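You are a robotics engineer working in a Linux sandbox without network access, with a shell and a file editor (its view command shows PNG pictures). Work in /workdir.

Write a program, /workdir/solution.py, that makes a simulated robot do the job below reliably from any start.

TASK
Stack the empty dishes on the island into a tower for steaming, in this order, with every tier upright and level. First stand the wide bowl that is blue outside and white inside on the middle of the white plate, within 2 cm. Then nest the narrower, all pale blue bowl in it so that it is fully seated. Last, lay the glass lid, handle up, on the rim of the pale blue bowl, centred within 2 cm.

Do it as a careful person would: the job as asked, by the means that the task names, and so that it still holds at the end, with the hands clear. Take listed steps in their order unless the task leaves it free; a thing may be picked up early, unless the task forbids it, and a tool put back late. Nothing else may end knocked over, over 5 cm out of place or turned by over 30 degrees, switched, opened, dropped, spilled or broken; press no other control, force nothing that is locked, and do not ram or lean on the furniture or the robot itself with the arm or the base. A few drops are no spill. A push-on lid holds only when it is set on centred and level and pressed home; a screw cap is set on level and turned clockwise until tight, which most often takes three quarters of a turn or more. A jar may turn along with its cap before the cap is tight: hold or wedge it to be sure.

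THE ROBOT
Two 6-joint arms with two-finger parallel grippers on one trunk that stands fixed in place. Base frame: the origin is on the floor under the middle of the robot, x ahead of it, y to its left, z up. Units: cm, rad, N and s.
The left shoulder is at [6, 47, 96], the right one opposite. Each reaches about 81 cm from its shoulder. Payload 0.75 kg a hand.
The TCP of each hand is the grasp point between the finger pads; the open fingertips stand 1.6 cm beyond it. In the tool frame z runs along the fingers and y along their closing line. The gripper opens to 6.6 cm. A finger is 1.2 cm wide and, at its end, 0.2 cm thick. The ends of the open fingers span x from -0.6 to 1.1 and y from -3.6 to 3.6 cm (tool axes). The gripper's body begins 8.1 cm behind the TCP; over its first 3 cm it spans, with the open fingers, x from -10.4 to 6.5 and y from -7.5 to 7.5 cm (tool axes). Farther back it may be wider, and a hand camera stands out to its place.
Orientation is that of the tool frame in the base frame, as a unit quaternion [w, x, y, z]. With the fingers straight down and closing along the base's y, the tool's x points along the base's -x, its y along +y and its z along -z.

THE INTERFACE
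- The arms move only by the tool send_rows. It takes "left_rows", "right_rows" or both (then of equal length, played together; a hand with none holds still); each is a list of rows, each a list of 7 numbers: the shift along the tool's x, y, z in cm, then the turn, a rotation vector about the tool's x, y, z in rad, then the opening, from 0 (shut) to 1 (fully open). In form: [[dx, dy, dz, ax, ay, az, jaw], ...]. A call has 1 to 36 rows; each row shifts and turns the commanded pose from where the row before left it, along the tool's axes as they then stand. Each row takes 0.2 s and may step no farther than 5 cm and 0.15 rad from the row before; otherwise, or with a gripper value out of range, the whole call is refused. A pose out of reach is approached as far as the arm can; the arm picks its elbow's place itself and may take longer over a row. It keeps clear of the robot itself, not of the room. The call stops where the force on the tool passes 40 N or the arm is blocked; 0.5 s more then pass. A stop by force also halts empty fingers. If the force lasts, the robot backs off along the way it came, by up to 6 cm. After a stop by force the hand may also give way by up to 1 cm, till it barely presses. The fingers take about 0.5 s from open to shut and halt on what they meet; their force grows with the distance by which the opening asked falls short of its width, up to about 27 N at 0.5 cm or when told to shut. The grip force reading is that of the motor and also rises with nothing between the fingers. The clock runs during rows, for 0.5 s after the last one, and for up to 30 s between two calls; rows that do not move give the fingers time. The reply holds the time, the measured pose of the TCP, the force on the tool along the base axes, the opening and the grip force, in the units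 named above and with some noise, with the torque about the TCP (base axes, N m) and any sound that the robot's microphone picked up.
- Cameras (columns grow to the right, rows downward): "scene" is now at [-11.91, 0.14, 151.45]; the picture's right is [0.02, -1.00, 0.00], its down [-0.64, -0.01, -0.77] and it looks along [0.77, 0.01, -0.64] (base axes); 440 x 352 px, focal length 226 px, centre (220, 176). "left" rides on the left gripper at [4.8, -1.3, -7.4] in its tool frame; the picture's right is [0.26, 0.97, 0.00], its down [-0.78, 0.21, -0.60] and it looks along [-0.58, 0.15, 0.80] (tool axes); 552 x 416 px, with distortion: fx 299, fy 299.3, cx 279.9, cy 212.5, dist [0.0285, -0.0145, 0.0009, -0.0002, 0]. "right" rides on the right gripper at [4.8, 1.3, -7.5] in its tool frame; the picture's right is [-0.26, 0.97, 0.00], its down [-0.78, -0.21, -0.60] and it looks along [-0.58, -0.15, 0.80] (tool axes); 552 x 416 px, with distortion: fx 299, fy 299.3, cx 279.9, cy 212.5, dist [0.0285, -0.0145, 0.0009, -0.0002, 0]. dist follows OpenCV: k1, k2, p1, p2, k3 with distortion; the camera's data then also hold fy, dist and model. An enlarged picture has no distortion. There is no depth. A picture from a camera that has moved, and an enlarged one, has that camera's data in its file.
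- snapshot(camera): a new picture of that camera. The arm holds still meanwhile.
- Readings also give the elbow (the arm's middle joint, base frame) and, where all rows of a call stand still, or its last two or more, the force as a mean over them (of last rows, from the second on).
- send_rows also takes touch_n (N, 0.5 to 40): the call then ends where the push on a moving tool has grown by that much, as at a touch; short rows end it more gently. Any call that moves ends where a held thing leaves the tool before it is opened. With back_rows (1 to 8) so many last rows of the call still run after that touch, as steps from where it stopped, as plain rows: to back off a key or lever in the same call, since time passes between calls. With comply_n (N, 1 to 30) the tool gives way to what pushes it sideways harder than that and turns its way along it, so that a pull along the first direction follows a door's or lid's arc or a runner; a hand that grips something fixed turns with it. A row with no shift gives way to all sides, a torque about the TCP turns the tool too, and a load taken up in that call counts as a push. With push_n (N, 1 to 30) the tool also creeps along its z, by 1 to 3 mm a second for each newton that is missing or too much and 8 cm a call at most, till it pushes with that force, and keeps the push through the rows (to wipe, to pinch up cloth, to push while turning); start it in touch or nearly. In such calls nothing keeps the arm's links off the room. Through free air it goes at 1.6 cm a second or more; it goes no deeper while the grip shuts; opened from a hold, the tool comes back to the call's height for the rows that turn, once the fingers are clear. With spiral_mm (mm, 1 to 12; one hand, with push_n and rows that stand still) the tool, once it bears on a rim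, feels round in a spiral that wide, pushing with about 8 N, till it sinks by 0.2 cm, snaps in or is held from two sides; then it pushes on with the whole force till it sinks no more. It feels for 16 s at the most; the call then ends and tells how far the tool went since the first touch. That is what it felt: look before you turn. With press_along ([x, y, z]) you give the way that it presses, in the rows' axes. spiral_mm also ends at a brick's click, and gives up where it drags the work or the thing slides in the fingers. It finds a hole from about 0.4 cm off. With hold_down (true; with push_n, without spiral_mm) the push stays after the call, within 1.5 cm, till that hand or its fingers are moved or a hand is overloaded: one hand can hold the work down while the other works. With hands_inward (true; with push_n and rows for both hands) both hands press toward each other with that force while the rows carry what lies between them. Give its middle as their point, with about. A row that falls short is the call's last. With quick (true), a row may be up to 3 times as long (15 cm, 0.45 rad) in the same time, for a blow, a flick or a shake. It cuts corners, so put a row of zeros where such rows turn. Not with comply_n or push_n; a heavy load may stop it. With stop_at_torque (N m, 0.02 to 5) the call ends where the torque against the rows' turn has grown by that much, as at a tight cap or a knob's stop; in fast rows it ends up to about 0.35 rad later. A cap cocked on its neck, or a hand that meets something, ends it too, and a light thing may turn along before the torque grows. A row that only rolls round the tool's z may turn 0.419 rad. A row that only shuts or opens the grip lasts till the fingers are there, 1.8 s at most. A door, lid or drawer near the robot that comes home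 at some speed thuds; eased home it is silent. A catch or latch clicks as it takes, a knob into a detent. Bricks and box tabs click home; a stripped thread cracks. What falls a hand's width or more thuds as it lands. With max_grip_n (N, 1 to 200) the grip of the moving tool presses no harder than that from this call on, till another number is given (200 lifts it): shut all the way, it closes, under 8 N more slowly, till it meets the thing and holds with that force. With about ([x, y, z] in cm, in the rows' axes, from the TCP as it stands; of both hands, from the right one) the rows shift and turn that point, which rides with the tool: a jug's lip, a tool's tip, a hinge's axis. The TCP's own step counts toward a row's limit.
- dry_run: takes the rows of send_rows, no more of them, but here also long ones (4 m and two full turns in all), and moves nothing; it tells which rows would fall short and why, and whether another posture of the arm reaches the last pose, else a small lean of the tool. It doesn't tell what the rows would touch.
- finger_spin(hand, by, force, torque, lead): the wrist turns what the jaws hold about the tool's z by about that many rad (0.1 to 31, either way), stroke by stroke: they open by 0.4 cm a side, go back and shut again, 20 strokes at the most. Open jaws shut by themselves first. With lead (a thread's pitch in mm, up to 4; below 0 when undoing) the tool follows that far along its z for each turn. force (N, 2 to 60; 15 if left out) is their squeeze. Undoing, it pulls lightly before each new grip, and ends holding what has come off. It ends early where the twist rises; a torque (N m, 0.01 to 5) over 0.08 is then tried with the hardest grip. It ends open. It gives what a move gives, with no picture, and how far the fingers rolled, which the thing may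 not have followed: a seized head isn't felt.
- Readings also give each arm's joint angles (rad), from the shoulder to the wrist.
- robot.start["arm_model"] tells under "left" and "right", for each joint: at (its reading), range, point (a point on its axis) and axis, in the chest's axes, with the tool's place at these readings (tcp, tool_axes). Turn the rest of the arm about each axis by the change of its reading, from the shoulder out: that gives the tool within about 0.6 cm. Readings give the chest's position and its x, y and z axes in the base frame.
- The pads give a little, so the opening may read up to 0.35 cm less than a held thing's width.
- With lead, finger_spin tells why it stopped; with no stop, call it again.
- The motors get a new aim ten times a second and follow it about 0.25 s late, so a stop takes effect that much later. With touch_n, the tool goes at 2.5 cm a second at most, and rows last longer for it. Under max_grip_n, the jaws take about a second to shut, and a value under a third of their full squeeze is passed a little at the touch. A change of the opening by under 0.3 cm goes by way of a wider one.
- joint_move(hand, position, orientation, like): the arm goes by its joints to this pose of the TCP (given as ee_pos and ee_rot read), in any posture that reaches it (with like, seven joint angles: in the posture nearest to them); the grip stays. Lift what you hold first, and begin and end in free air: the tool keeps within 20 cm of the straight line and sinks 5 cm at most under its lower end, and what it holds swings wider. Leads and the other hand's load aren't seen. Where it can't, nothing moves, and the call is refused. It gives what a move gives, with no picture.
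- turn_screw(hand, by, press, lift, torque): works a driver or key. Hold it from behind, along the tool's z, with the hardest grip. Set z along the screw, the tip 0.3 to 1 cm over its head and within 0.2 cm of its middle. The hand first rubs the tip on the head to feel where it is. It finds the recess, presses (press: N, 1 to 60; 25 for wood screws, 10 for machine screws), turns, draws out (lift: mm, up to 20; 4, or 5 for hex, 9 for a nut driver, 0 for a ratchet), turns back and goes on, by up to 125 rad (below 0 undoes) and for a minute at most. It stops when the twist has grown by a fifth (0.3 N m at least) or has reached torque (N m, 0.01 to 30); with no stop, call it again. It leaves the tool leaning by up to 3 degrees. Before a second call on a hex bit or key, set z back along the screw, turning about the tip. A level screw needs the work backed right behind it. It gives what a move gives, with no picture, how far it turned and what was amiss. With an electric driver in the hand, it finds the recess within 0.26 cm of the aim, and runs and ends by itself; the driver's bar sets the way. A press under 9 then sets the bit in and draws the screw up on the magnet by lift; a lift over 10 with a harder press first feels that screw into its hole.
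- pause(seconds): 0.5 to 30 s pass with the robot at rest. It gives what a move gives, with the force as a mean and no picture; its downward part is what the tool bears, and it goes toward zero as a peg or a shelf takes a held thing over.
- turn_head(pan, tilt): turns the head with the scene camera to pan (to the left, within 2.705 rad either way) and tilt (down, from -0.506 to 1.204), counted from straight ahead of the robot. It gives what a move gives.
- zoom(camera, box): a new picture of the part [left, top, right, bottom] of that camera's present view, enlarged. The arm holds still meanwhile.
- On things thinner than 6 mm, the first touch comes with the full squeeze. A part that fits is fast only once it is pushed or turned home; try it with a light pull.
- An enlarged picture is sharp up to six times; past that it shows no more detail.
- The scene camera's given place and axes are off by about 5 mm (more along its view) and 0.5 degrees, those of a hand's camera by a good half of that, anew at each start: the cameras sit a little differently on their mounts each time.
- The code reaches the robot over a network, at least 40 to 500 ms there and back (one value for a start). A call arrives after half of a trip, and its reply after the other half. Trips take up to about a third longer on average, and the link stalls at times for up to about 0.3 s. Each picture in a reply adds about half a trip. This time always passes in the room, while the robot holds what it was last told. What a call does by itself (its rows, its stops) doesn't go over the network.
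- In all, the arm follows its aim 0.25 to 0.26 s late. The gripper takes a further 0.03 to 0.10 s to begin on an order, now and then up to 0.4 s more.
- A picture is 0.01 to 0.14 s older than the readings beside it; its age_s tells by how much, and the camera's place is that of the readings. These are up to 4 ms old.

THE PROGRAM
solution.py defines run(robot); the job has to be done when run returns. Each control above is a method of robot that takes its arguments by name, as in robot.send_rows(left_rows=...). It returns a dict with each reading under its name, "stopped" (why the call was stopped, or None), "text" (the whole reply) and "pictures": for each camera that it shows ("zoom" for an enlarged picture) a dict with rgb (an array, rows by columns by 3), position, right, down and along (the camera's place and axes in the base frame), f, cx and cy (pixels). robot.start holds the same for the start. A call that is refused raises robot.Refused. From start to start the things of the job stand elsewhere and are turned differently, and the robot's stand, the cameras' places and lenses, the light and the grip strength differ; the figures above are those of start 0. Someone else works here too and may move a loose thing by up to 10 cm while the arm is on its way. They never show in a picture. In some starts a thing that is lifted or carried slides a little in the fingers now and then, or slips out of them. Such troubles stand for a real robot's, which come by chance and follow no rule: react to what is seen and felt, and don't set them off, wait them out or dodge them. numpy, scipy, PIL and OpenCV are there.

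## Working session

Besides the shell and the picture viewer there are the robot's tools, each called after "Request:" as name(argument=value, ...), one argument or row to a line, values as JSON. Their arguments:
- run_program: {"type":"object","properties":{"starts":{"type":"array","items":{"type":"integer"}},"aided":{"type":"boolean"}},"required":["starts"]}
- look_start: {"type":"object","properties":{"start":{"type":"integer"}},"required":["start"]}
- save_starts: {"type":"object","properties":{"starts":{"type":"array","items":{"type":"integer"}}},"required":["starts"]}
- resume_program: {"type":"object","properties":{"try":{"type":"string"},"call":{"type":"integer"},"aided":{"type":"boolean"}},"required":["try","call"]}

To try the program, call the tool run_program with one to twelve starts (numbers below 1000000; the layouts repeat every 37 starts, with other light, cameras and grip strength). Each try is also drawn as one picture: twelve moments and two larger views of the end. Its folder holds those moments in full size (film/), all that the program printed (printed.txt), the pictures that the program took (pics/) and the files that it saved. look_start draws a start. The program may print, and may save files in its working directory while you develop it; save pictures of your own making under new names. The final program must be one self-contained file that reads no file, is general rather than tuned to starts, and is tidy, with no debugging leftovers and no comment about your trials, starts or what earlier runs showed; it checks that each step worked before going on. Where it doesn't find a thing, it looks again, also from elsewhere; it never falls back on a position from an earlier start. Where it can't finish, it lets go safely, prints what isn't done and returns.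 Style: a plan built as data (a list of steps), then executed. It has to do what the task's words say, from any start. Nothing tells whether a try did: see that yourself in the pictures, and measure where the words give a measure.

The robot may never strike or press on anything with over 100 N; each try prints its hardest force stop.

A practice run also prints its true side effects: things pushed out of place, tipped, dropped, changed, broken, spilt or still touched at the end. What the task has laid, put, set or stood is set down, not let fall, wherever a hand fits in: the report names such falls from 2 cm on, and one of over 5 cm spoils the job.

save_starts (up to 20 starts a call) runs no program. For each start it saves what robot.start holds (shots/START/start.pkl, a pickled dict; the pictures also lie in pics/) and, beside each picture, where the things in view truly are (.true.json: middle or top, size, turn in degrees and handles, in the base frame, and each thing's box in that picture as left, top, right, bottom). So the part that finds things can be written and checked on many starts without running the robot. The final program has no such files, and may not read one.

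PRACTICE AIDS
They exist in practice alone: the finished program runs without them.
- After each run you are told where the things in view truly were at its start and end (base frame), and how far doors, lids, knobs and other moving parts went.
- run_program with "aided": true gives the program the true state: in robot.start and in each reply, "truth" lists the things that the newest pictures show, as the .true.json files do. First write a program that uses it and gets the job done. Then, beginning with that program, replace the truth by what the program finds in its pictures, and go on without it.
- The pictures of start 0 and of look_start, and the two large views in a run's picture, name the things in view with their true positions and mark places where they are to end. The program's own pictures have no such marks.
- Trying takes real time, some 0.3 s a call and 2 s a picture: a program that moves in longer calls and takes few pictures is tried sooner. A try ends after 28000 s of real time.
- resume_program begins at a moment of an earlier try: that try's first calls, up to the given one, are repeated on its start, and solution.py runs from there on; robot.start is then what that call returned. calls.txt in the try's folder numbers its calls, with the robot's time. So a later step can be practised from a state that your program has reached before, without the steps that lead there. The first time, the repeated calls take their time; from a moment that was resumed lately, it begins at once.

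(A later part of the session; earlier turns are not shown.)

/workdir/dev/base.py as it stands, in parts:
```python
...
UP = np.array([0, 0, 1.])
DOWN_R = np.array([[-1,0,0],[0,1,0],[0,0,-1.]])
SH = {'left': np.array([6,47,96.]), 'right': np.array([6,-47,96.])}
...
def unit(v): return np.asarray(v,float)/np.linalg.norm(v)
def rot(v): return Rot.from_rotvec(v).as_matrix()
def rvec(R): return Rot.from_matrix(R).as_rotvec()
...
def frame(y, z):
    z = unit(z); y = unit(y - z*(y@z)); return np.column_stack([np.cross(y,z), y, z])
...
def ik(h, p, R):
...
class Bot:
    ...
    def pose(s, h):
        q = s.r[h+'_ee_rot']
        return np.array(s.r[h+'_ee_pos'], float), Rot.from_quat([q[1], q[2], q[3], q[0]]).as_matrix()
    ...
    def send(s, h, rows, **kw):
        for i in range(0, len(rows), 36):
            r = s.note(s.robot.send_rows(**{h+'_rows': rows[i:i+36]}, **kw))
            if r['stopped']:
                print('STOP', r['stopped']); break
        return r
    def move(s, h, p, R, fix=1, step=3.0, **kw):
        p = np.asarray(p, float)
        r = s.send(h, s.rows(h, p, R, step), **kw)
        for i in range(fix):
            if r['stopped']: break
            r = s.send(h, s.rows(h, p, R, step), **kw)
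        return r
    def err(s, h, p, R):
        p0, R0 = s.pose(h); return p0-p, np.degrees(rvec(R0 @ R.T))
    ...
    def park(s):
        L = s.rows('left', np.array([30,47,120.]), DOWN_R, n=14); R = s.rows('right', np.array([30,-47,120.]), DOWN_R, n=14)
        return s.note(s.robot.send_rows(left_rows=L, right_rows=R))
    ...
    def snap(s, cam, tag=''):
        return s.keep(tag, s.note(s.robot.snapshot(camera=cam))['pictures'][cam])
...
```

```bash
cd /workdir; cut -c1-130 runs/006_start4/printed.txt | sed 's/plate\[43.5,5.0,92.4\]t0 //' | grep -v 'dn [0-2] \|dn 1[01]'; cat > dev/sheet.py <<'EOF'
import pickle,sys,numpy as np,cv2,re
def sheet(ims, cols, out, size=(440,352), labels=None):
    ims=[cv2.resize(i,size,interpolation=cv2.INTER_AREA).copy() for i in ims]
    if labels:
        for i,l in zip(ims,labels): cv2.putText(i,l,(4,16),0,0.5,(255,255,0),1,cv2.LINE_AA)
    while len(ims)%cols: ims.append(np.zeros_like(ims[0]))
    cv2.imwrite(out,np.vstack([np.hstack(ims[i:i+cols]) for i in range(0,len(ims),cols)])[...,::-1])
if __name__=='__main__':
    L=[e for e in pickle.load(open(sys.argv[1]+'/log.pkl','rb')) if re.search(sys.argv[2],e['tag'])]
    sheet([e['pic']['rgb'] for e in L],int(sys.argv[3]),'/workdir/pics/z.png',(390,312),labels=[e['tag'] for e in L])
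EOF
python3 dev/sheet.py runs/006_start4 '(at|hover)_[zh]' 4
```

```text
PLAN wide 0.37 right [  0. 290. 250.] -1
wide_pre wide[32.0,-19.0,94.8]t0 pale[36.5,25.0,95.6]t0 lid[52.5,-15.0,94.3]t0
    9.1 [ 35.11 -27.28 102.29] 4.6 0.0 [0.8, 0.5, 6.4]
wide_at wide[32.0,-19.0,94.8]t0 pale[36.5,25.0,95.6]t0 lid[52.5,-15.0,94.3]t0
    11.5 [ 34.28 -25.25  96.58] 4.6 0.1 [-3.3, -2.2, 2.4]
wide_shut wide[31.8,-18.5,94.8]t1 pale[36.5,25.0,95.6]t0 lid[52.5,-15.0,94.3]t0
    13.2 [ 34.26 -25.3   96.49] 1.01 32.4 [-1.7, -1.8, 3.1]
wide_lift wide[31.9,-18.6,99.3]t1 pale[36.5,25.0,95.6]t0 lid[52.5,-15.0,94.3]t0
    15.6 [ 34.33 -25.4  100.9 ] 1.01 32.5 [2.3, 1.5, -11.5]
wide_hover wide[43.5,5.6,99.0]t1 pale[36.5,25.0,95.6]t0 lid[52.5,-15.0,94.3]t0
    20.0 [ 41.22  -1.22 100.9 ] 1.02 32.7 [-8.1, -12.0, -4.0]
wide_low wide[43.4,4.9,96.6]t2 pale[36.5,25.0,95.6]t0 lid[52.5,-15.0,94.3]t0
    22.2 [41.18 -1.89 98.38] 1.01 32.6 [18.1, 22.7, 0.5]
   dn 3 [ 0.04 -0.01 -0.21] [17.7, 21.8, 0.2] [43.5  4.8 95.8] 2
   dn 4 [ 0.05  0.01 -0.45] [17.4, 21.8, 1.1] [43.5  4.9 95.5] 2
   dn 5 [ 0.07  0.04 -0.5 ] [16.9, 20.1, 0.8] [43.5  4.9 95.5] 2
   dn 6 [ 0.08  0.09 -0.56] [16.1, 20.1, 2.6] [43.6  4.9 95.5] 1
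   dn 7 [ 0.07  0.07 -0.61] [16.7, 19.4, 3.8] [43.5  4.9 95.5] 1
   dn 8 [ 0.1   0.11 -0.67] [15.4, 18.7, 4.1] [43.6  5.  95.5] 1
   dn 9 [ 0.1   0.09 -0.72] [14.9, 16.9, 5.7] [43.6  5.  95.5] 1
wide_down wide[43.6,5.0,95.5]t1 pale[36.5,25.0,95.6]t0 lid[52.5,-15.0,94.3]t0
    32.8 [41.29 -1.85 96.91] 1.01 33.6 [13.8, 15.3, 6.4]
wide_open wide[43.6,5.1,95.4]t0 pale[36.5,25.0,95.6]t0 lid[52.5,-15.0,94.3]t0
    34.6 [41.3  -1.89 96.72] 2.31 0.0 [10.5, 12.2, 3.4]
wide_end wide[43.5,4.8,95.4]t0 pale[36.5,25.0,95.6]t0 lid[52.5,-15.0,94.3]t0
    41.0 [ 29.75 -47.61 119.74] 2.31 0.1 [2.4, 0.2, -7.9]
PLAN pale 0.33 left [  0. 220. 150.] -1
pale_pre wide[43.5,4.8,95.4]t0 pale[36.5,25.0,95.6]t0 lid[52.5,-15.0,94.3]t0
    46.9 [ 31.15  20.43 104.33] 4.62 0.0 [3.7, -5.8, 8.1]
pale_at wide[43.5,4.8,95.4]t0 pale[36.5,25.0,95.6]t0 lid[52.5,-15.0,94.3]t0
    49.3 [32.25 21.48 98.7 ] 4.62 0.2 [1.1, -1.9, 7.3]
pale_shut wide[43.5,4.8,95.4]t0 pale[36.3,25.1,95.6]t1 lid[52.5,-15.0,94.3]t0
    51.2 [32.4  21.61 98.71] 0.51 32.8 [1.1, -2.0, 8.7]
pale_lift wide[43.5,4.8,95.4]t0 pale[36.1,24.9,105.1]t2 lid[52.5,-15.0,94.3]t0
    54.4 [ 32.25  21.36 108.41] 0.5 32.9 [-1.3, 1.1, -11.2]
pale_hover wide[43.5,4.8,95.4]t0 pale[43.5,4.8,105.6]t1 lid[52.5,-15.0,94.3]t0
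    58.6 [ 38.74   7.51 108.63] 0.5 32.8 [-2.6, 3.0, -0.3]
pale_low wide[43.5,4.8,95.4]t0 pale[43.4,4.9,97.6]t2 lid[52.5,-15.0,94.3]t0
    61.6 [ 38.77   7.5  100.79] 0.5 33.2 [16.2, -20.7, 3.7]
   dn 3 [ 0.03 -0.08 -0.03] [14.2, -18.6, 5.0] [43.4  4.9 97. ] 1
   dn 4 [-0.03 -0.07 -0.07] [13.8, -18.5, 5.9] [43.4  4.9 97. ] 1
   dn 5 [-0.   -0.1  -0.11] [12.8, -16.9, 8.0] [43.5  4.9 97. ] 1
   dn 6 [-0.01 -0.07 -0.14] [11.7, -16.1, 9.2] [43.5  4.9 97. ] 1
   dn 7 [-0.01 -0.08 -0.15] [9.9, -15.3, 11.1] [43.5  4.9 97. ] 1
   dn 8 [-0.04 -0.05 -0.17] [10.4, -14.1, 12.4] [43.5  4.9 97. ] 1
   dn 9 [-0.02 -0.09 -0.19] [8.7, -11.9, 13.9] [43.5  4.8 97. ] 1
pale_down wide[43.5,4.8,95.4]t0 pale[43.5,4.8,97.0]t2 lid[52.5,-15.0,94.3]t0
    72.2 [38.66  7.47 99.9 ] 0.5 33.1 [7.9, -11.0, 16.5]
pale_open wide[43.5,4.8,95.4]t0 pale[43.6,4.7,97.0]t0 lid[52.5,-15.0,94.3]t0
    74.2 [38.68  7.47 99.8 ] 2.27 0.1 [0.8, -1.3, 6.4]
pale_end wide[42.9,5.2,95.4]t0 pale[43.0,5.1,97.0]t0 lid[52.5,-15.0,94.3]t0
    80.9 [ 29.86  47.66 119.96] 2.28 0.0 [-2.6, -0.7, -12.2]
PLAN lid 1.77 right [ 45. 210. 230.] 1
lid_pre wide[42.9,5.2,95.4]t0 pale[43.0,5.1,97.0]t0 lid[52.5,-15.0,94.3]t0
    87.0 [ 48.85 -17.19 100.34] 6.56 0.0 [3.7, 1.9, 6.4]
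lid_at wide[42.9,5.2,95.4]t0 pale[43.0,5.1,97.0]t0 lid[52.5,-15.0,94.3]t0
    89.4 [ 52.59 -15.06  96.33] 6.56 0.0 [-11.7, -7.0, 0.9]
lid_shut wide[42.9,5.2,95.4]t0 pale[43.0,5.1,97.0]t0 lid[52.6,-15.0,94.4]t1
    91.0 [ 52.69 -14.95  96.5 ] 3.72 33.3 [-14.3, -8.3, 0.7]
lid_lift wide[42.9,5.2,95.4]t0 pale[43.0,5.1,97.0]t0 lid[52.3,-14.9,107.6]t1
    94.9 [ 52.43 -14.96 109.68] 3.72 33.2 [3.1, 0.7, -11.3]
lid_hover wide[42.9,5.2,95.4]t0 pale[43.0,5.1,97.0]t0 lid[42.6,5.5,107.5]t1
    99.1 [ 42.87   5.32 109.75] 3.72 32.9 [0.2, 1.4, 4.2]
lid_low wide[42.9,5.2,95.4]t0 pale[43.0,5.1,97.0]t0 lid[43.3,4.9,105.5]t1
    101.1 [ 43.52   4.79 107.59] 3.72 32.9 [-5.2, -6.6, -6.4]
   dn 3 [0.1  0.09 0.12] [7.6, 11.8, 4.0] [ 43.3   4.9 104.2] 1
   dn 4 [0.22 0.15 0.  ] [13.1, 18.1, 10.0] [ 43.4   4.9 104.1] 1
   dn 5 [ 0.21  0.14 -0.01] [11.8, 17.7, 10.1] [ 43.4   4.9 104.1] 1
   dn 6 [ 0.17  0.1  -0.02] [9.1, 12.7, 7.7] [ 43.4   4.9 104.1] 1
   dn 7 [ 0.18  0.13 -0.03] [11.5, 16.5, 11.5] [ 43.4   4.9 104.1] 1
   dn 8 [ 0.13  0.12 -0.03] [10.6, 15.8, 12.4] [ 43.3   4.9 104.1] 0
   dn 9 [ 0.13  0.13 -0.03] [10.7, 15.5, 12.8] [ 43.3   4.9 104.1] 0
lid_down wide[43.0,5.2,95.4]t0 pale[43.1,5.2,97.0]t0 lid[43.3,4.9,104.1]t0
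    111.8 [ 43.54   4.86 106.16] 3.72 33.0 [10.0, 13.9, 14.8]
lid_open wide[43.0,5.2,95.4]t0 pale[43.1,5.2,97.0]t0 lid[43.3,4.9,104.1]t0
    114.3 [ 43.49   4.88 106.15] 6.6 0.1 [0.6, 2.4, 1.0]
lid_end wide[43.0,5.2,95.4]t0 pale[43.0,5.1,97.0]t0 lid[43.3,4.9,104.1]t0
    120.8 [ 29.48 -47.6  120.21] 6.6 0.0 [-6.7, 0.5, -11.5]
                                                                                                                                  
```

View /workdir/pics/z.png

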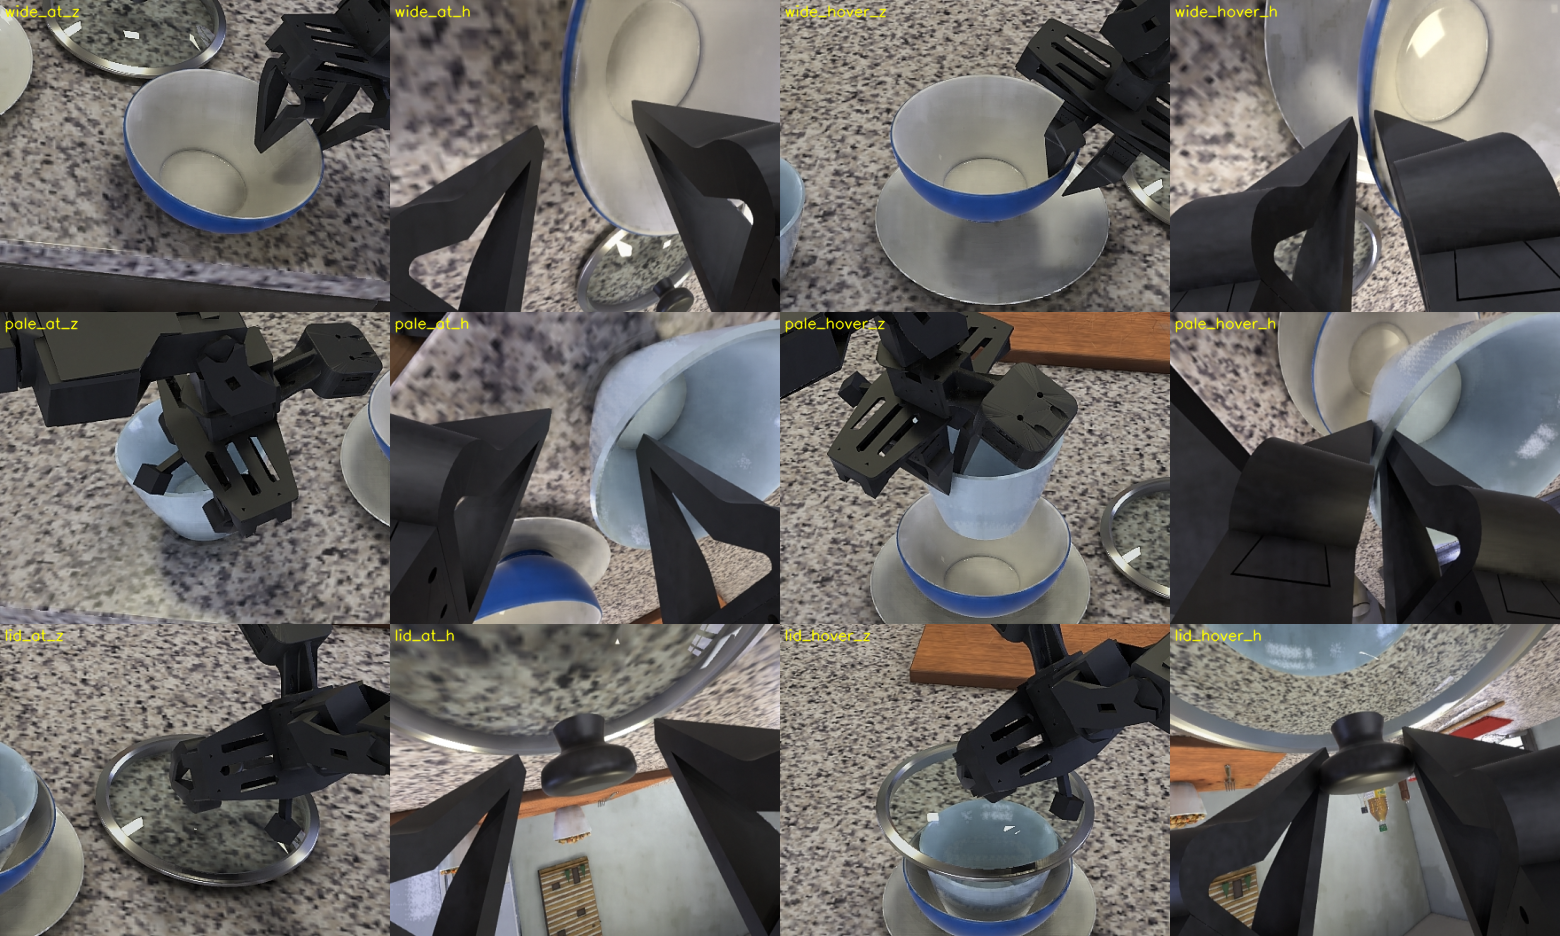

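```bash
cd /workdir/dev; cat > e3.py <<'EOF'
def run(robot):
    b = Bot(robot); b.park(); b.snap('scene')
    h='right'
    for P, tilt in [(np.array([42,-10,108.]), 20), (np.array([58,-2,108.]), 50)]:
        u = unit((P-SH[h])*[1,1,0]); t=np.radians(tilt); v=np.cross(UP,u)
        R = frame(v, np.sin(t)*u-np.cos(t)*UP)
        b.move(h,P,R,fix=1)
        B = np.array([u,v,UP])
        print('pose',P, np.array(ik(h,P,R)))
        for name,d in [('z',UP),('u',u),('v',v)]:
            p0=b.pose(h)[0]; c=0
            for st in [-.4]*4+[.4]*8+[-.4]*4:
                r=b.send(h,[[*map(float,R.T@(st*d)),0,0,0,1]]); c+=st
                print(name, '%5.1f'%c, B@(b.pose(h)[0]-p0), B@r[h+'_ft_force'], b.err(h,P,R)[1])
    # touch
    P=np.array([36,2,98.]); u = unit((P-SH[h])*[1,1,0]); v=np.cross(UP,u); t=np.radians(20)
    R = frame(v, np.sin(t)*u-np.cos(t)*UP); b.jaw[h]=0
    b.move(h,P+10*UP,R,fix=0)
    for tn in (2,4,8):
        b.move(h,P,R,fix=1)
        r=b.send(h,[[*map(float,R.T@(-.5*UP)),0,0,0,0]]*14,touch_n=tn)
        print('touch',tn,b.pose(h)[0],r[h+'_ft_force'], r['text'][:200].split('left_ee')[0])
        r=b.send(h,[[0,0,0,0,0,0,0]]*2); print('  still',b.pose(h)[0],r[h+'_ft_force'])
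    print(' '*2000)
EOF
cat base.py e3.py > ../solution.py
```

```text
(no output)
```

Request:
run_program(
  starts=[11],
  aided=true,
)

```text
start 11: the program ran to its end; ended at 111 s after 115 calls; force stops 0; side effects: none; picture: runs/007_start11/film.png
truly, at the start (base frame, cm): cereal bowl middle [40.3, -17.8, 94.8], turned 33.0 degrees; side plate middle [55.0, 8.5, 92.4], turned -90.0 degrees; pale blue serving bowl middle [48.0, 28.5, 95.6], turned -90.0 degrees; spare bowl top [40.3, -17.8, 92.2], turned 33.0 degrees; saucepan lid middle [64.0, -11.5, 94.3], turned -90.0 degrees; skillet middle [48.3, -57.4, 100.5], turned 100.0 degrees; vent key middle [38.1, -30.2, 92.0], slid to -0.0 (shut 0.0, open 0.2); near burner grate middle [51.8, -57.1, 94.1], turned -90.0 degrees
truly, at the end (base frame, cm): cereal bowl middle [40.3, -17.8, 94.8], turned 33.0 degrees; side plate middle [55.0, 8.5, 92.4], turned -90.0 degrees; pale blue serving bowl middle [48.0, 28.5, 95.6], turned -90.0 degrees; spare bowl top [40.3, -17.8, 92.2], turned 33.0 degrees; saucepan lid middle [64.0, -11.5, 94.3], turned -90.0 degrees; island spoon drawer middle [50.4, 1.0, 75.5], slid to 0.0 (shut 0.0, open 36.0)
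truly, parts that move: vent key slides from 0 (shut) to 2 (open) mm: -0 at the start, -0 to -0 on the way, -0 at the end; island spoon drawer slides from 0 (shut) to 360 (open) mm: 0 at the start, 0 to 0 on the way, 0 at the end; downdraft vent slides from 0 (shut) to 200 (open) mm: -0 at the start, -0 to -0 on the way, -0 at the end
e on the tool changed by as much as was asked; the commanded pose now lies on the row's line, as far along as the tool got
touch 4 [36.08  2.05 97.77] [-1.4, -4.1, -2.9] t: 103.8

  still [36.14  2.12 97.68] [8.1, 12.8, 3.9]
STOP stopped in row 14 (right hand): the force on the tool changed by as much as was asked; the commanded pose now lies on the row's line, as far along as the tool got
touch 8 [35.91  1.91 93.58] [-7.4, -12.7, -4.6] t: 110.1

  still [35.85  1.81 93.71] [-7.7, -13.2, -3.8]
```

```bash
cd /workdir; cut -c1-200 runs/007_start11/printed.txt | sed 's/  */ /g' | grep -v '^ *$'
```

```text
pose [ 42. -10. 108.] [54.35 -0. 1.36 0. ]
z -0.4 [ 0.21 0.05 -0.04] [4.31 0.01 6. ] [ 0.08 -0.51 0.36]
z -0.8 [ 0.24 0.05 -0.58] [ 6.01 -0.15 6.2 ] [ 0.02 -0.41 0.47]
z -1.2 [ 0.21 0.05 -1.25] [8.08 1.45 6.4 ] [-0.18 -0.23 0.42]
z -1.6 [ 0.23 0.05 -1.7 ] [ 9.04 -0.69 6.7 ] [-0.18 -0.23 0.42]
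z -1.2 [ 0.16 0.05 -1.66] [-12.73 -0.39 -7.9 ] [-0.41 0.04 0.43]
z -0.8 [ 0.16 0.06 -1.08] [-14.07 0.12 -8.1 ] [-0.22 -0.12 0.43]
z -0.4 [ 0.17 0.07 -0.56] [-15.56 -0.21 -9. ] [-0.18 -0.23 0.42]
z -0.0 [ 0.11 0.07 -0.13] [-16.61 0.58 -8.1 ] [-0.18 -0.23 0.42]
z 0.4 [0.08 0.05 0.45] [-17.47 -0.26 -8.3 ] [ 0.02 -0.41 0.47]
z 0.8 [0.07 0.07 0.95] [-19.09 0.26 -9.5 ] [ 0.07 -0.51 0.46]
z 1.2 [0.03 0.1 1.31] [-18.88 -0.09 -9.6 ] [ 0.07 -0.51 0.46]
z 1.6 [0.01 0.06 1.8 ] [-17.9 -0.39 -10.3 ] [ 0.07 -0.51 0.46]
z 1.2 [0.13 0.07 1.73] [ 2.26 -0.46 5.5 ] [ 0.28 -0.67 0.36]
z 0.8 [0.17 0.08 1.12] [ 5.3 -0.28 6.4 ] [ 0.08 -0.51 0.36]
z 0.4 [0.23 0.07 0.58] [6.3 0.69 6.4 ] [ 0.04 -0.4 0.37]
z 0.0 [0.23 0.09 0.05] [ 8.61 -1.53 6.9 ] [-0.13 -0.33 0.42]
u -0.4 [-0.21 -0.01 -1. ] [17.81 -0.67 6.5 ] [-0.8 0.39 0.38]
u -0.8 [-0.44 -0.02 -1.47] [22.42 -0.09 6.5 ] [-1.21 0.71 0.48]
u -1.2 [-0.88 0.01 -1.43] [19.68 1.14 6.7 ] [-1.16 0.6 0.47]
u -1.6 [-1.31 0.01 -1.37] [19.72 -0.62 6.6 ] [-1.21 0.71 0.48]
u -1.2 [-1.22 0.02 -1.04] [-5.79 0.36 -7.9 ] [-0.8 0.39 0.38]
u -0.8 [-0.98 -0. -0.16] [-15.21 -0.15 -7.9 ] [-0.18 -0.23 0.42]
u -0.4 [-0.63 0. 0.07] [-18.25 -0.46 -8.2 ] [ 0.08 -0.51 0.36]
u -0.0 [-0.28 -0.01 0.06] [-17.6 0.59 -8.6 ] [ 0.08 -0.51 0.36]
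u 0.4 [ 0.1 -0. 0.11] [-18.61 -0.52 -9.3 ] [ 0.08 -0.51 0.36]
u 0.8 [0.57 0.01 0.05] [-19.03 -0.38 -8.6 ] [ 0.08 -0.51 0.36]
u 1.2 [ 0.98 -0.01 0.1 ] [-20.01 0.34 -8.9 ] [ 0.08 -0.51 0.36]
u 1.6 [ 1.39 -0. 0.14] [-20.16 -0.36 -9.8 ] [ 0.02 -0.41 0.47]
u 1.2 [ 1.3 0.01 -0.38] [12.17 0.68 7.2 ] [-0.41 0.04 0.43]
u 0.8 [ 1.1 0.01 -1.38] [22.5 0.96 8.1 ] [-1.1 0.75 0.5 ]
u 0.4 [ 0.74 -0. -1.48] [23.62 0.1 6.2 ] [-1.15 0.85 0.5 ]
u 0.0 [ 0.35 0.03 -1.47] [22.07 0.55 7.2 ] [-1.15 0.85 0.5 ]
v -0.4 [-0.03 -0.3 0. ] [23.35 1.09 7.3 ] [-1.27 0.8 0.59]
v -0.8 [-0.09 -0.74 -0.03] [23.55 0.31 8.4 ] [-1.27 0.8 0.59]
v -1.2 [-0.09 -1.14 -0.02] [18.33 0.95 5.5 ] [-1.27 0.8 0.59]
v -1.6 [-0.12 -1.57 -0.01] [16.98 0.9 4.3 ] [-1.21 0.71 0.48]
v -1.2 [-0.11 -1.26 0. ] [14.26 -1.61 2.8 ] [-1.17 0.85 0.61]
v -0.8 [-0.13 -0.89 0.02] [13.77 -1.11 2. ] [-1.06 0.89 0.63]
v -0.4 [-0.09 -0.52 0.04] [18.86 -1.46 6.2 ] [-1.12 0.74 0.6 ]
v -0.0 [-0.11 -0.1 0.02] [11.58 -1.43 0.2 ] [-1.12 0.74 0.6 ]
v 0.4 [-0.12 0.38 0.05] [ 8.41 -0.33 -1. ] [-1.12 0.74 0.6 ]
v 0.8 [-0.09 0.75 0.07] [13.78 -0.68 3.2 ] [-1.12 0.74 0.6 ]
v 1.2 [-0.11 1.1 0.08] [11.16 -1.28 1.7 ] [-1.12 0.74 0.6 ]
v 1.6 [-0.14 1.54 0.1 ] [ 9.4 -0.48 0.7 ] [-1.12 0.74 0.6 ]
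v 1.2 [-0.13 1.41 0.13] [13.46 1.65 2.7 ] [-1.06 0.65 0.49]
v 0.8 [-0.13 0.89 0.13] [15.71 0.63 2.5 ] [-1.18 0.59 0.57]
v 0.4 [-0.13 0.5 0.15] [12.32 1.39 2.8 ] [-1.08 0.64 0.59]
v 0.0 [-0.16 0.01 0.15] [20.67 1.41 7.6 ] [-1.06 0.65 0.49]
pose [ 58. -2. 108.] [58.94 -0. 0.9 0. ]
z -0.4 [ 0.17 -0.02 -0.28] [8.28 0.24 7.4 ] [ 0.43 -0.23 -0.04]
z -0.8 [ 0.26 -0.02 -1.17] [13.25 0.03 7. ] [ 0.3 -0.01 0.06]
z -1.2 [ 0.29 -0.04 -1.88] [15.63 1.55 6.8 ] [ 0.01 0.16 -0.03]
z -1.6 [ 0.37 -0.05 -2.36] [15.49 0.48 7.3 ] [-0.02 0.25 -0.02]
z -1.2 [ 0.28 -0.03 -2.39] [-15.4 -0.83 -8.7 ] [-0.17 0.36 -0.08]
z -0.8 [ 0.23 -0.03 -1.9 ] [-16.5 0.79 -8.1 ] [-0.12 0.38 0.06]
z -0.4 [ 0.19 -0.06 -1.07] [-20.93 0.26 -9. ] [0.08 0.13 0.15]
z -0.0 [ 0.12 -0.03 -0.05] [-23.72 0.56 -7.5 ] [ 0.4 -0.3 0.1]
z 0.4 [ 0.07 -0.05 0.48] [-28.82 -0.45 -9.2 ] [ 0.44 -0.39 0.08]
z 0.8 [-0. -0.05 0.78] [-27.73 0.2 -9.7 ] [ 0.44 -0.39 0.08]
z 1.2 [ 0.06 -0.07 1.22] [-26.75 0.27 -9.7 ] [ 0.44 -0.39 0.08]
z 1.6 [ 0.05 -0.08 1.65] [-29.1 -0.47 -10.3 ] [ 0.44 -0.39 0.08]
z 1.2 [ 0.15 -0.05 0.95] [2.25 0.3 3.3 ] [ 0.2 -0.05 0.01]
z 0.8 [ 0.28 -0.07 0.19] [14.78 -1.41 7.6 ] [ 0.01 0.16 -0.03]
z 0.4 [ 0.41 -0.06 -1.04] [23.29 1.4 7.1 ] [-0.41 0.55 -0.03]
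z 0.0 [ 0.45 -0.08 -1.96] [27.9 0.45 6.5 ] [-0.71 0.93 0.05]
u -0.4 [-0.23 -0. -0.56] [33.59 1.22 7.1 ] [-0.95 1.27 -0.02]
u -0.8 [-0.68 0.02 -0.51] [32.65 0.44 6.6 ] [-0.9 1.13 0. ]
u -1.2 [-1.11 -0.01 -0.44] [31.5 -0.28 6. ] [-0.9 1.13 0. ]
u -1.6 [-1.54 -0. -0.51] [30.13 -0.95 4.8 ] [-0.9 1.13 0. ]
u -1.2 [-1.43 0.01 0.51] [-10.62 0.72 -7.3 ] [-0.41 0.55 -0.03]
u -0.8 [-1.25 0. 2.06] [-25.64 0.63 -9.7 ] [ 0.44 -0.39 0.08]
u -0.4 [-0.81 -0.01 2. ] [-27.16 0.1 -8.2 ] [ 0.44 -0.39 0.08]
u -0.0 [-0.46 0. 2.06] [-28.03 0.32 -8.6 ] [ 0.44 -0.39 0.08]
u 0.4 [-0.08 0. 2.01] [-28.53 0.35 -9.4 ] [ 0.44 -0.39 0.08]
u 0.8 [ 0.4 -0.01 2.03] [-27.56 0.71 -9. ] [ 0.44 -0.39 0.08]
u 1.2 [ 0.8 -0.01 2.07] [-26.26 0.37 -8.1 ] [ 0.44 -0.39 0.08]
u 1.6 [ 1.25 -0.01 1.69] [-19.56 0.93 -5.5 ] [0.16 0.05 0.03]
u 1.2 [ 1.38 0.01 -0.38] [29.69 0.23 5.5 ] [-0.76 1.07 0.03]
u 0.8 [ 0.94 -0.01 -0.64] [34.4 -0.28 7.3 ] [-1.08 1.34 -0.04]
u 0.4 [ 0.49 -0.03 -0.63] [34.02 0.19 7. ] [-0.95 1.27 -0.02]
u 0.0 [ 0.09 -0.01 -0.6 ] [34.83 -0.25 7.2 ] [-0.95 1.27 -0.02]
v -0.4 [ 0.01 -0.35 -0.01] [ 2.23 0.59 -5.4 ] [-1.09 1.22 0.04]
v -0.8 [-0. -0.72 0.04] [13.69 0.85 -0.6 ] [-0.99 1.1 -0.04]
v -1.2 [-0.02 -1.09 0.08] [ 4. 0.5 -3.7] [-0.94 1.11 0.1 ]
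v -1.6 [-0.04 -1.48 0.06] [32.83 -1.03 7.7 ] [-0.91 1.18 -0.03]
v -1.2 [-0.03 -1.4 0.14] [-2.36 -0.74 -6.2 ] [-0.91 1.18 -0.03]
v -0.8 [-0.03 -1.01 0.34] [14.77 -1.27 -0.6 ] [-0.86 1.03 -0.01]
v -0.4 [-0.05 -0.59 0.35] [16.36 -0.8 1.1 ] [-0.89 0.97 0.12]
v -0.0 [-0.05 -0.15 0.39] [ 4.96 -0.99 -2.6 ] [-0.86 1.03 -0.01]
v 0.4 [-0.05 0.29 0.42] [22.98 -0.18 4.2 ] [-0.89 0.97 0.12]
v 0.8 [-0.05 0.68 0.43] [17.34 -0.59 2.9 ] [-0.85 0.87 0.1 ]
v 1.2 [-0.05 1.03 0.46] [28.09 -0.24 7.3 ] [-0.91 0.86 -0.04]
v 1.6 [-0.03 1.46 0.4 ] [28.88 -0.4 6.3 ] [-0.85 0.87 0.1 ]
v 1.2 [-0.06 1.37 0.41] [ 5.71 0.48 -3.3 ] [-0.87 0.76 -0.06]
v 0.8 [-0.06 0.86 0.44] [17.28 1.18 2.5 ] [-0.87 0.76 -0.06]
v 0.4 [-0.05 0.51 0.47] [21.07 1.73 3.2 ] [-0.85 0.87 0.1 ]
v 0.0 [-0.07 0.04 0.47] [17.38 0.83 1.2 ] [-0.71 0.93 0.05]
STOP stopped in row 11 (right hand): the force on the tool changed by as much as was asked; the commanded pose now lies on the row's line, as far along as the tool got
touch 2 [35.99 1.87 93.9 ] [-5.3, -8.2, -4.2] t: 99.9
 still [35.99 1.88 93.93] [-5.4, -7.1, -2.7]
STOP stopped in row 2 (right hand): the force on the tool changed by as much as was asked; the commanded pose now lies on the row's line, as far along as the tool got
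touch 4 [36.08 2.05 97.77] [-1.4, -4.1, -2.9] t: 103.8
 still [36.14 2.12 97.68] [8.1, 12.8, 3.9]
STOP stopped in row 14 (right hand): the force on the tool changed by as much as was asked; the commanded pose now lies on the row's line, as far along as the tool got
touch 8 [35.91 1.91 93.58] [-7.4, -12.7, -4.6] t: 110.1
 still [35.85 1.81 93.71] [-7.7, -13.2, -3.8]
```

```bash
cd /workdir/dev; cat > e4.py <<'EOF'
def run(robot):
    b = Bot(robot); b.park()
    rng = np.random.default_rng(0); out=[]
    for h,sg in (('right',-1),('left',1)):
        pc, Rc = np.array([30,47*sg,120.]), DOWN_R.copy()
        def go(p,R,step):
            nonlocal pc,Rc
            rv = rvec(Rc.T@R); n=int(max(1,np.ceil(np.linalg.norm(p-pc)/step),np.ceil(np.linalg.norm(rv)/.1)))
            rows=[]; Q=Rc
            for i in range(n):
                rows.append([*map(float,Q.T@(p-pc)/n),*map(float,rv/n),1]); Q=Q@rot(rv/n)
            r=b.send(h,rows); pc,Rc=p,R
            out.append((h,p,R,*b.pose(h),r[h+'_joint angles']))
        for P,tilt in [((30,25,112),10),((42,10,110),25),((55,2,110),50)]:
            P=np.array([P[0],P[1]*sg,P[2]],float)
            u = unit((P-SH[h])*[1,1,0]); t=np.radians(tilt)
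            R = frame(np.cross(UP,u), np.sin(t)*u-np.cos(t)*UP)
            go(P,R,3)
            for i in range(14):
                go(P+rng.uniform(-1.5,1.5,3), R@rot(rng.uniform(-.07,.07,3)),1)
        go(np.array([30,47*sg,120.]), DOWN_R,3)
    pickle.dump((out,robot.start['arm_model']),open('log.pkl','wb'))
EOF
cat base.py e4.py > ../solution.py
```

```text
(no output)
```

Request:
run_program(
  starts=[11,20],
)

```text
start 11: the program ran to its end; ended at 123 s after 93 calls; force stops 0; side effects: none; picture: runs/008_start11/film.png
truly, at the start (base frame, cm): cereal bowl middle [40.3, -17.8, 94.8], turned 33.0 degrees; side plate middle [55.0, 8.5, 92.4], turned -90.0 degrees; pale blue serving bowl middle [48.0, 28.5, 95.6], turned -90.0 degrees; spare bowl top [40.3, -17.8, 92.2], turned 33.0 degrees; saucepan lid middle [64.0, -11.5, 94.3], turned -90.0 degrees; skillet middle [48.3, -57.4, 100.5], turned 100.0 degrees; vent key middle [38.1, -30.2, 92.0], slid to -0.0 (shut 0.0, open 0.2); near burner grate middle [51.8, -57.1, 94.1], turned -90.0 degrees
truly, at the end (base frame, cm): cereal bowl middle [40.3, -17.8, 94.8], turned 33.0 degrees; side plate middle [55.0, 8.5, 92.4], turned -90.0 degrees; pale blue serving bowl middle [48.0, 28.5, 95.6], turned -90.0 degrees; spare bowl top [40.3, -17.8, 92.2], turned 33.0 degrees; saucepan lid middle [64.0, -11.5, 94.3], turned -90.0 degrees; skillet middle [48.3, -57.4, 100.5], turned 100.0 degrees; vent key middle [38.1, -30.2, 92.0], slid to -0.0 (shut 0.0, open 0.2); near burner grate middle [51.8, -57.1, 94.1], turned -90.0 degrees
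truly, parts that move: vent key slides from 0 (shut) to 2 (open) mm: -0 at the start, -0 to -0 on the way, -0 at the end; island spoon drawer slides from 0 (shut) to 360 (open) mm: 0 at the start, 0 to 0 on the way, 0 at the end; downdraft vent slides from 0 (shut) to 200 (open) mm: -0 at the start, -0 to -0 on the way, -0 at the end

start 20: the program ran to its end; ended at 125 s after 93 calls; force stops 0; side effects: none; picture: runs/008_start20/film.png
truly, at the start (base frame, cm): cereal bowl middle [31.0, -32.5, 94.8], turned -172.0 degrees; side plate middle [51.3, -7.4, 92.4], turned 3.0 degrees; pale blue serving bowl middle [43.0, 11.6, 95.6], turned -90.0 degrees; spare bowl top [31.0, -32.5, 92.2], turned -172.0 degrees; saucepan lid middle [67.6, -31.4, 94.3], turned -105.0 degrees; vent key middle [33.1, -45.2, 92.0], slid to -0.0 (shut 0.0, open 0.2)
truly, at the end (base frame, cm): cereal bowl middle [31.0, -32.5, 94.8], turned -172.0 degrees; side plate middle [51.3, -7.4, 92.4], turned 3.0 degrees; pale blue serving bowl middle [43.0, 11.6, 95.6], turned -90.0 degrees; spare bowl top [31.0, -32.5, 92.2], turned -172.0 degrees; saucepan lid middle [67.6, -31.4, 94.3], turned -105.0 degrees; vent key middle [33.1, -45.2, 92.0], slid to -0.0 (shut 0.0, open 0.2); near burner grate middle [46.8, -72.1, 94.1], turned -90.0 degrees; skillet middle [43.3, -72.4, 100.5], turned 100.0 degrees
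truly, parts that move: vent key slides from 0 (shut) to 2 (open) mm: -0 at the start, -0 to -0 on the way, -0 at the end; island spoon drawer slides from 0 (shut) to 360 (open) mm: 0 at the start, 0 to 0 on the way, 0 at the end; island utensil drawer slides from 0 (shut) to 360 (open) mm: 0 at the start, 0 to 0 on the way, 0 at the end
```

```bash
cd /workdir/dev; cat > a4.py <<'EOF'
from base import *
from scipy.optimize import least_squares
J=[0,1,3,4,5,6]
def fk(m,q):
    p=np.array(m['tcp'],float); R=np.array(m['tool_axes']).T
    for j,a in list(zip(J,q))[::-1]:
        Q=rot(unit(m['axis'][j])*(a-m['at'][j])); o=np.array(m['point'][j])
        p=o+Q@(p-o); R=Q@R
    return p+[0,0,96],R
for s in (11,20):
    out,M=pickle.load(open(f'../runs/008_start{s}/log.pkl','rb'))
    for h in ('right','left'):
        E=[];Dq=[];last=None
        for hh,pc,Rc,pm,Rm,q in out:
            if hh!=h: continue
            q=np.array(q)[J]
            def solve(p,R): return least_squares(lambda x: np.r_[fk(M[h],x)[0]-p, 30*rvec(fk(M[h],x)[1]@R.T)],q).x
            qc=solve(pc,Rc); qm=solve(pm,Rm)
            if last is not None: E.append(qc-qm); Dq.append(qm-last)
            last=qm
        E=np.degrees(E);Dq=np.degrees(Dq)
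        print(s,h)
        for j in range(6):
            o=[]
            for blk in range(3):
                sl=slice(max(0,blk*15),blk*15+14)
                e,d=E[sl,j],Dq[sl,j]
                o.append('%5.2f±%.2f %5.2f±%.2f'%(e[d>.3].mean(),e[d>.3].std(),e[d<-.3].mean(),e[d<-.3].std()))
            print('  j',j,' | '.join(o))
EOF
python3 a4.py 2>/dev/null
```

```text
11 right
  j 0 -0.15±0.08 -0.47±0.16 |  0.06±0.10 -0.32±0.07 |  0.10±0.07 -0.23±0.03
  j 1 -0.01±0.11 -1.62±0.03 | -0.19±0.22 -2.42±0.12 | -1.16±0.89 -3.06±0.19
  j 2  0.68±0.10 -0.15±0.10 |  0.71±0.21 -0.27±0.22 |  1.33±0.43  0.75±0.26
  j 3  0.73±0.12  0.15±0.06 |  0.80±0.19  0.23±0.21 |  0.64±0.24  0.08±0.24
  j 4 -0.17±0.08 -0.62±0.10 | -0.09±0.20 -0.61±0.24 | -0.90±0.16 -1.19±0.29
  j 5 -0.07±0.12 -0.39±0.19 |  0.12±0.14 -0.43±0.24 |  0.33±0.23 -0.21±0.19
11 left
  j 0  0.47±0.09  0.13±0.12 |  0.25±0.09 -0.05±0.11 |  0.29±0.05 -0.06±0.03
  j 1  0.96±0.13 -1.00±0.04 |  0.66±0.10 -1.84±0.01 |  0.40±0.15 -2.33±0.09
  j 2  0.22±0.16 -0.73±0.19 |  0.49±0.15 -0.73±0.18 |  0.54±0.18 -0.47±0.42
  j 3 -0.19±0.14 -0.61±0.15 | -0.09±0.16 -0.40±0.11 |  0.01±0.26 -0.56±0.15
  j 4  0.33±0.12 -0.33±0.21 |  0.32±0.16 -0.50±0.19 |  0.00±0.19 -0.72±0.31
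  j 5  0.35±0.12 -0.03±0.18 |  0.10±0.12 -0.19±0.24 | -0.06±0.16 -0.18±0.21
20 right
  j 0  0.18±0.13 -0.09±0.12 |  0.22±0.08 -0.09±0.06 |  0.27±0.06 -0.09±0.04
  j 1  0.72±0.09 -1.06±0.14 |  0.43±0.13 -2.03±0.13 |  0.62±0.90 -2.57±0.26
  j 2  0.37±0.13 -0.65±0.15 |  0.61±0.22 -0.47±0.23 |  1.02±0.46 -1.18±1.92
  j 3  0.10±0.17 -0.43±0.07 |  0.12±0.13 -0.23±0.19 |  0.08±0.12 -0.55±0.18
  j 4  0.16±0.15 -0.25±0.10 | -0.08±0.18 -0.51±0.20 |  0.47±1.08 -0.90±0.35
  j 5  0.24±0.15 -0.24±0.13 |  0.19±0.23 -0.31±0.19 |  0.28±0.21 -0.27±0.28
20 left
  j 0 -0.27±0.11 -0.59±0.11 | -0.11±0.06 -0.47±0.09 |  0.01±0.03 -0.34±0.08
  j 1  0.53±0.09 -1.24±0.06 |  0.08±0.15 -2.12±0.01 | -0.32±0.32 -2.76±0.14
  j 2  0.33±0.14 -0.63±0.16 |  0.49±0.18 -0.48±0.23 |  0.99±0.30 -0.04±0.56
  j 3  0.75±0.20  0.37±0.15 |  0.90±0.14  0.42±0.12 |  1.01±0.31  0.40±0.21
  j 4  0.32±0.14 -0.42±0.18 |  0.11±0.21 -0.67±0.16 | -0.17±0.44 -1.04±0.20
  j 5 -0.18±0.16 -0.74±0.07 | -0.14±0.14 -0.53±0.13 | -0.12±0.30 -0.47±0.20
```

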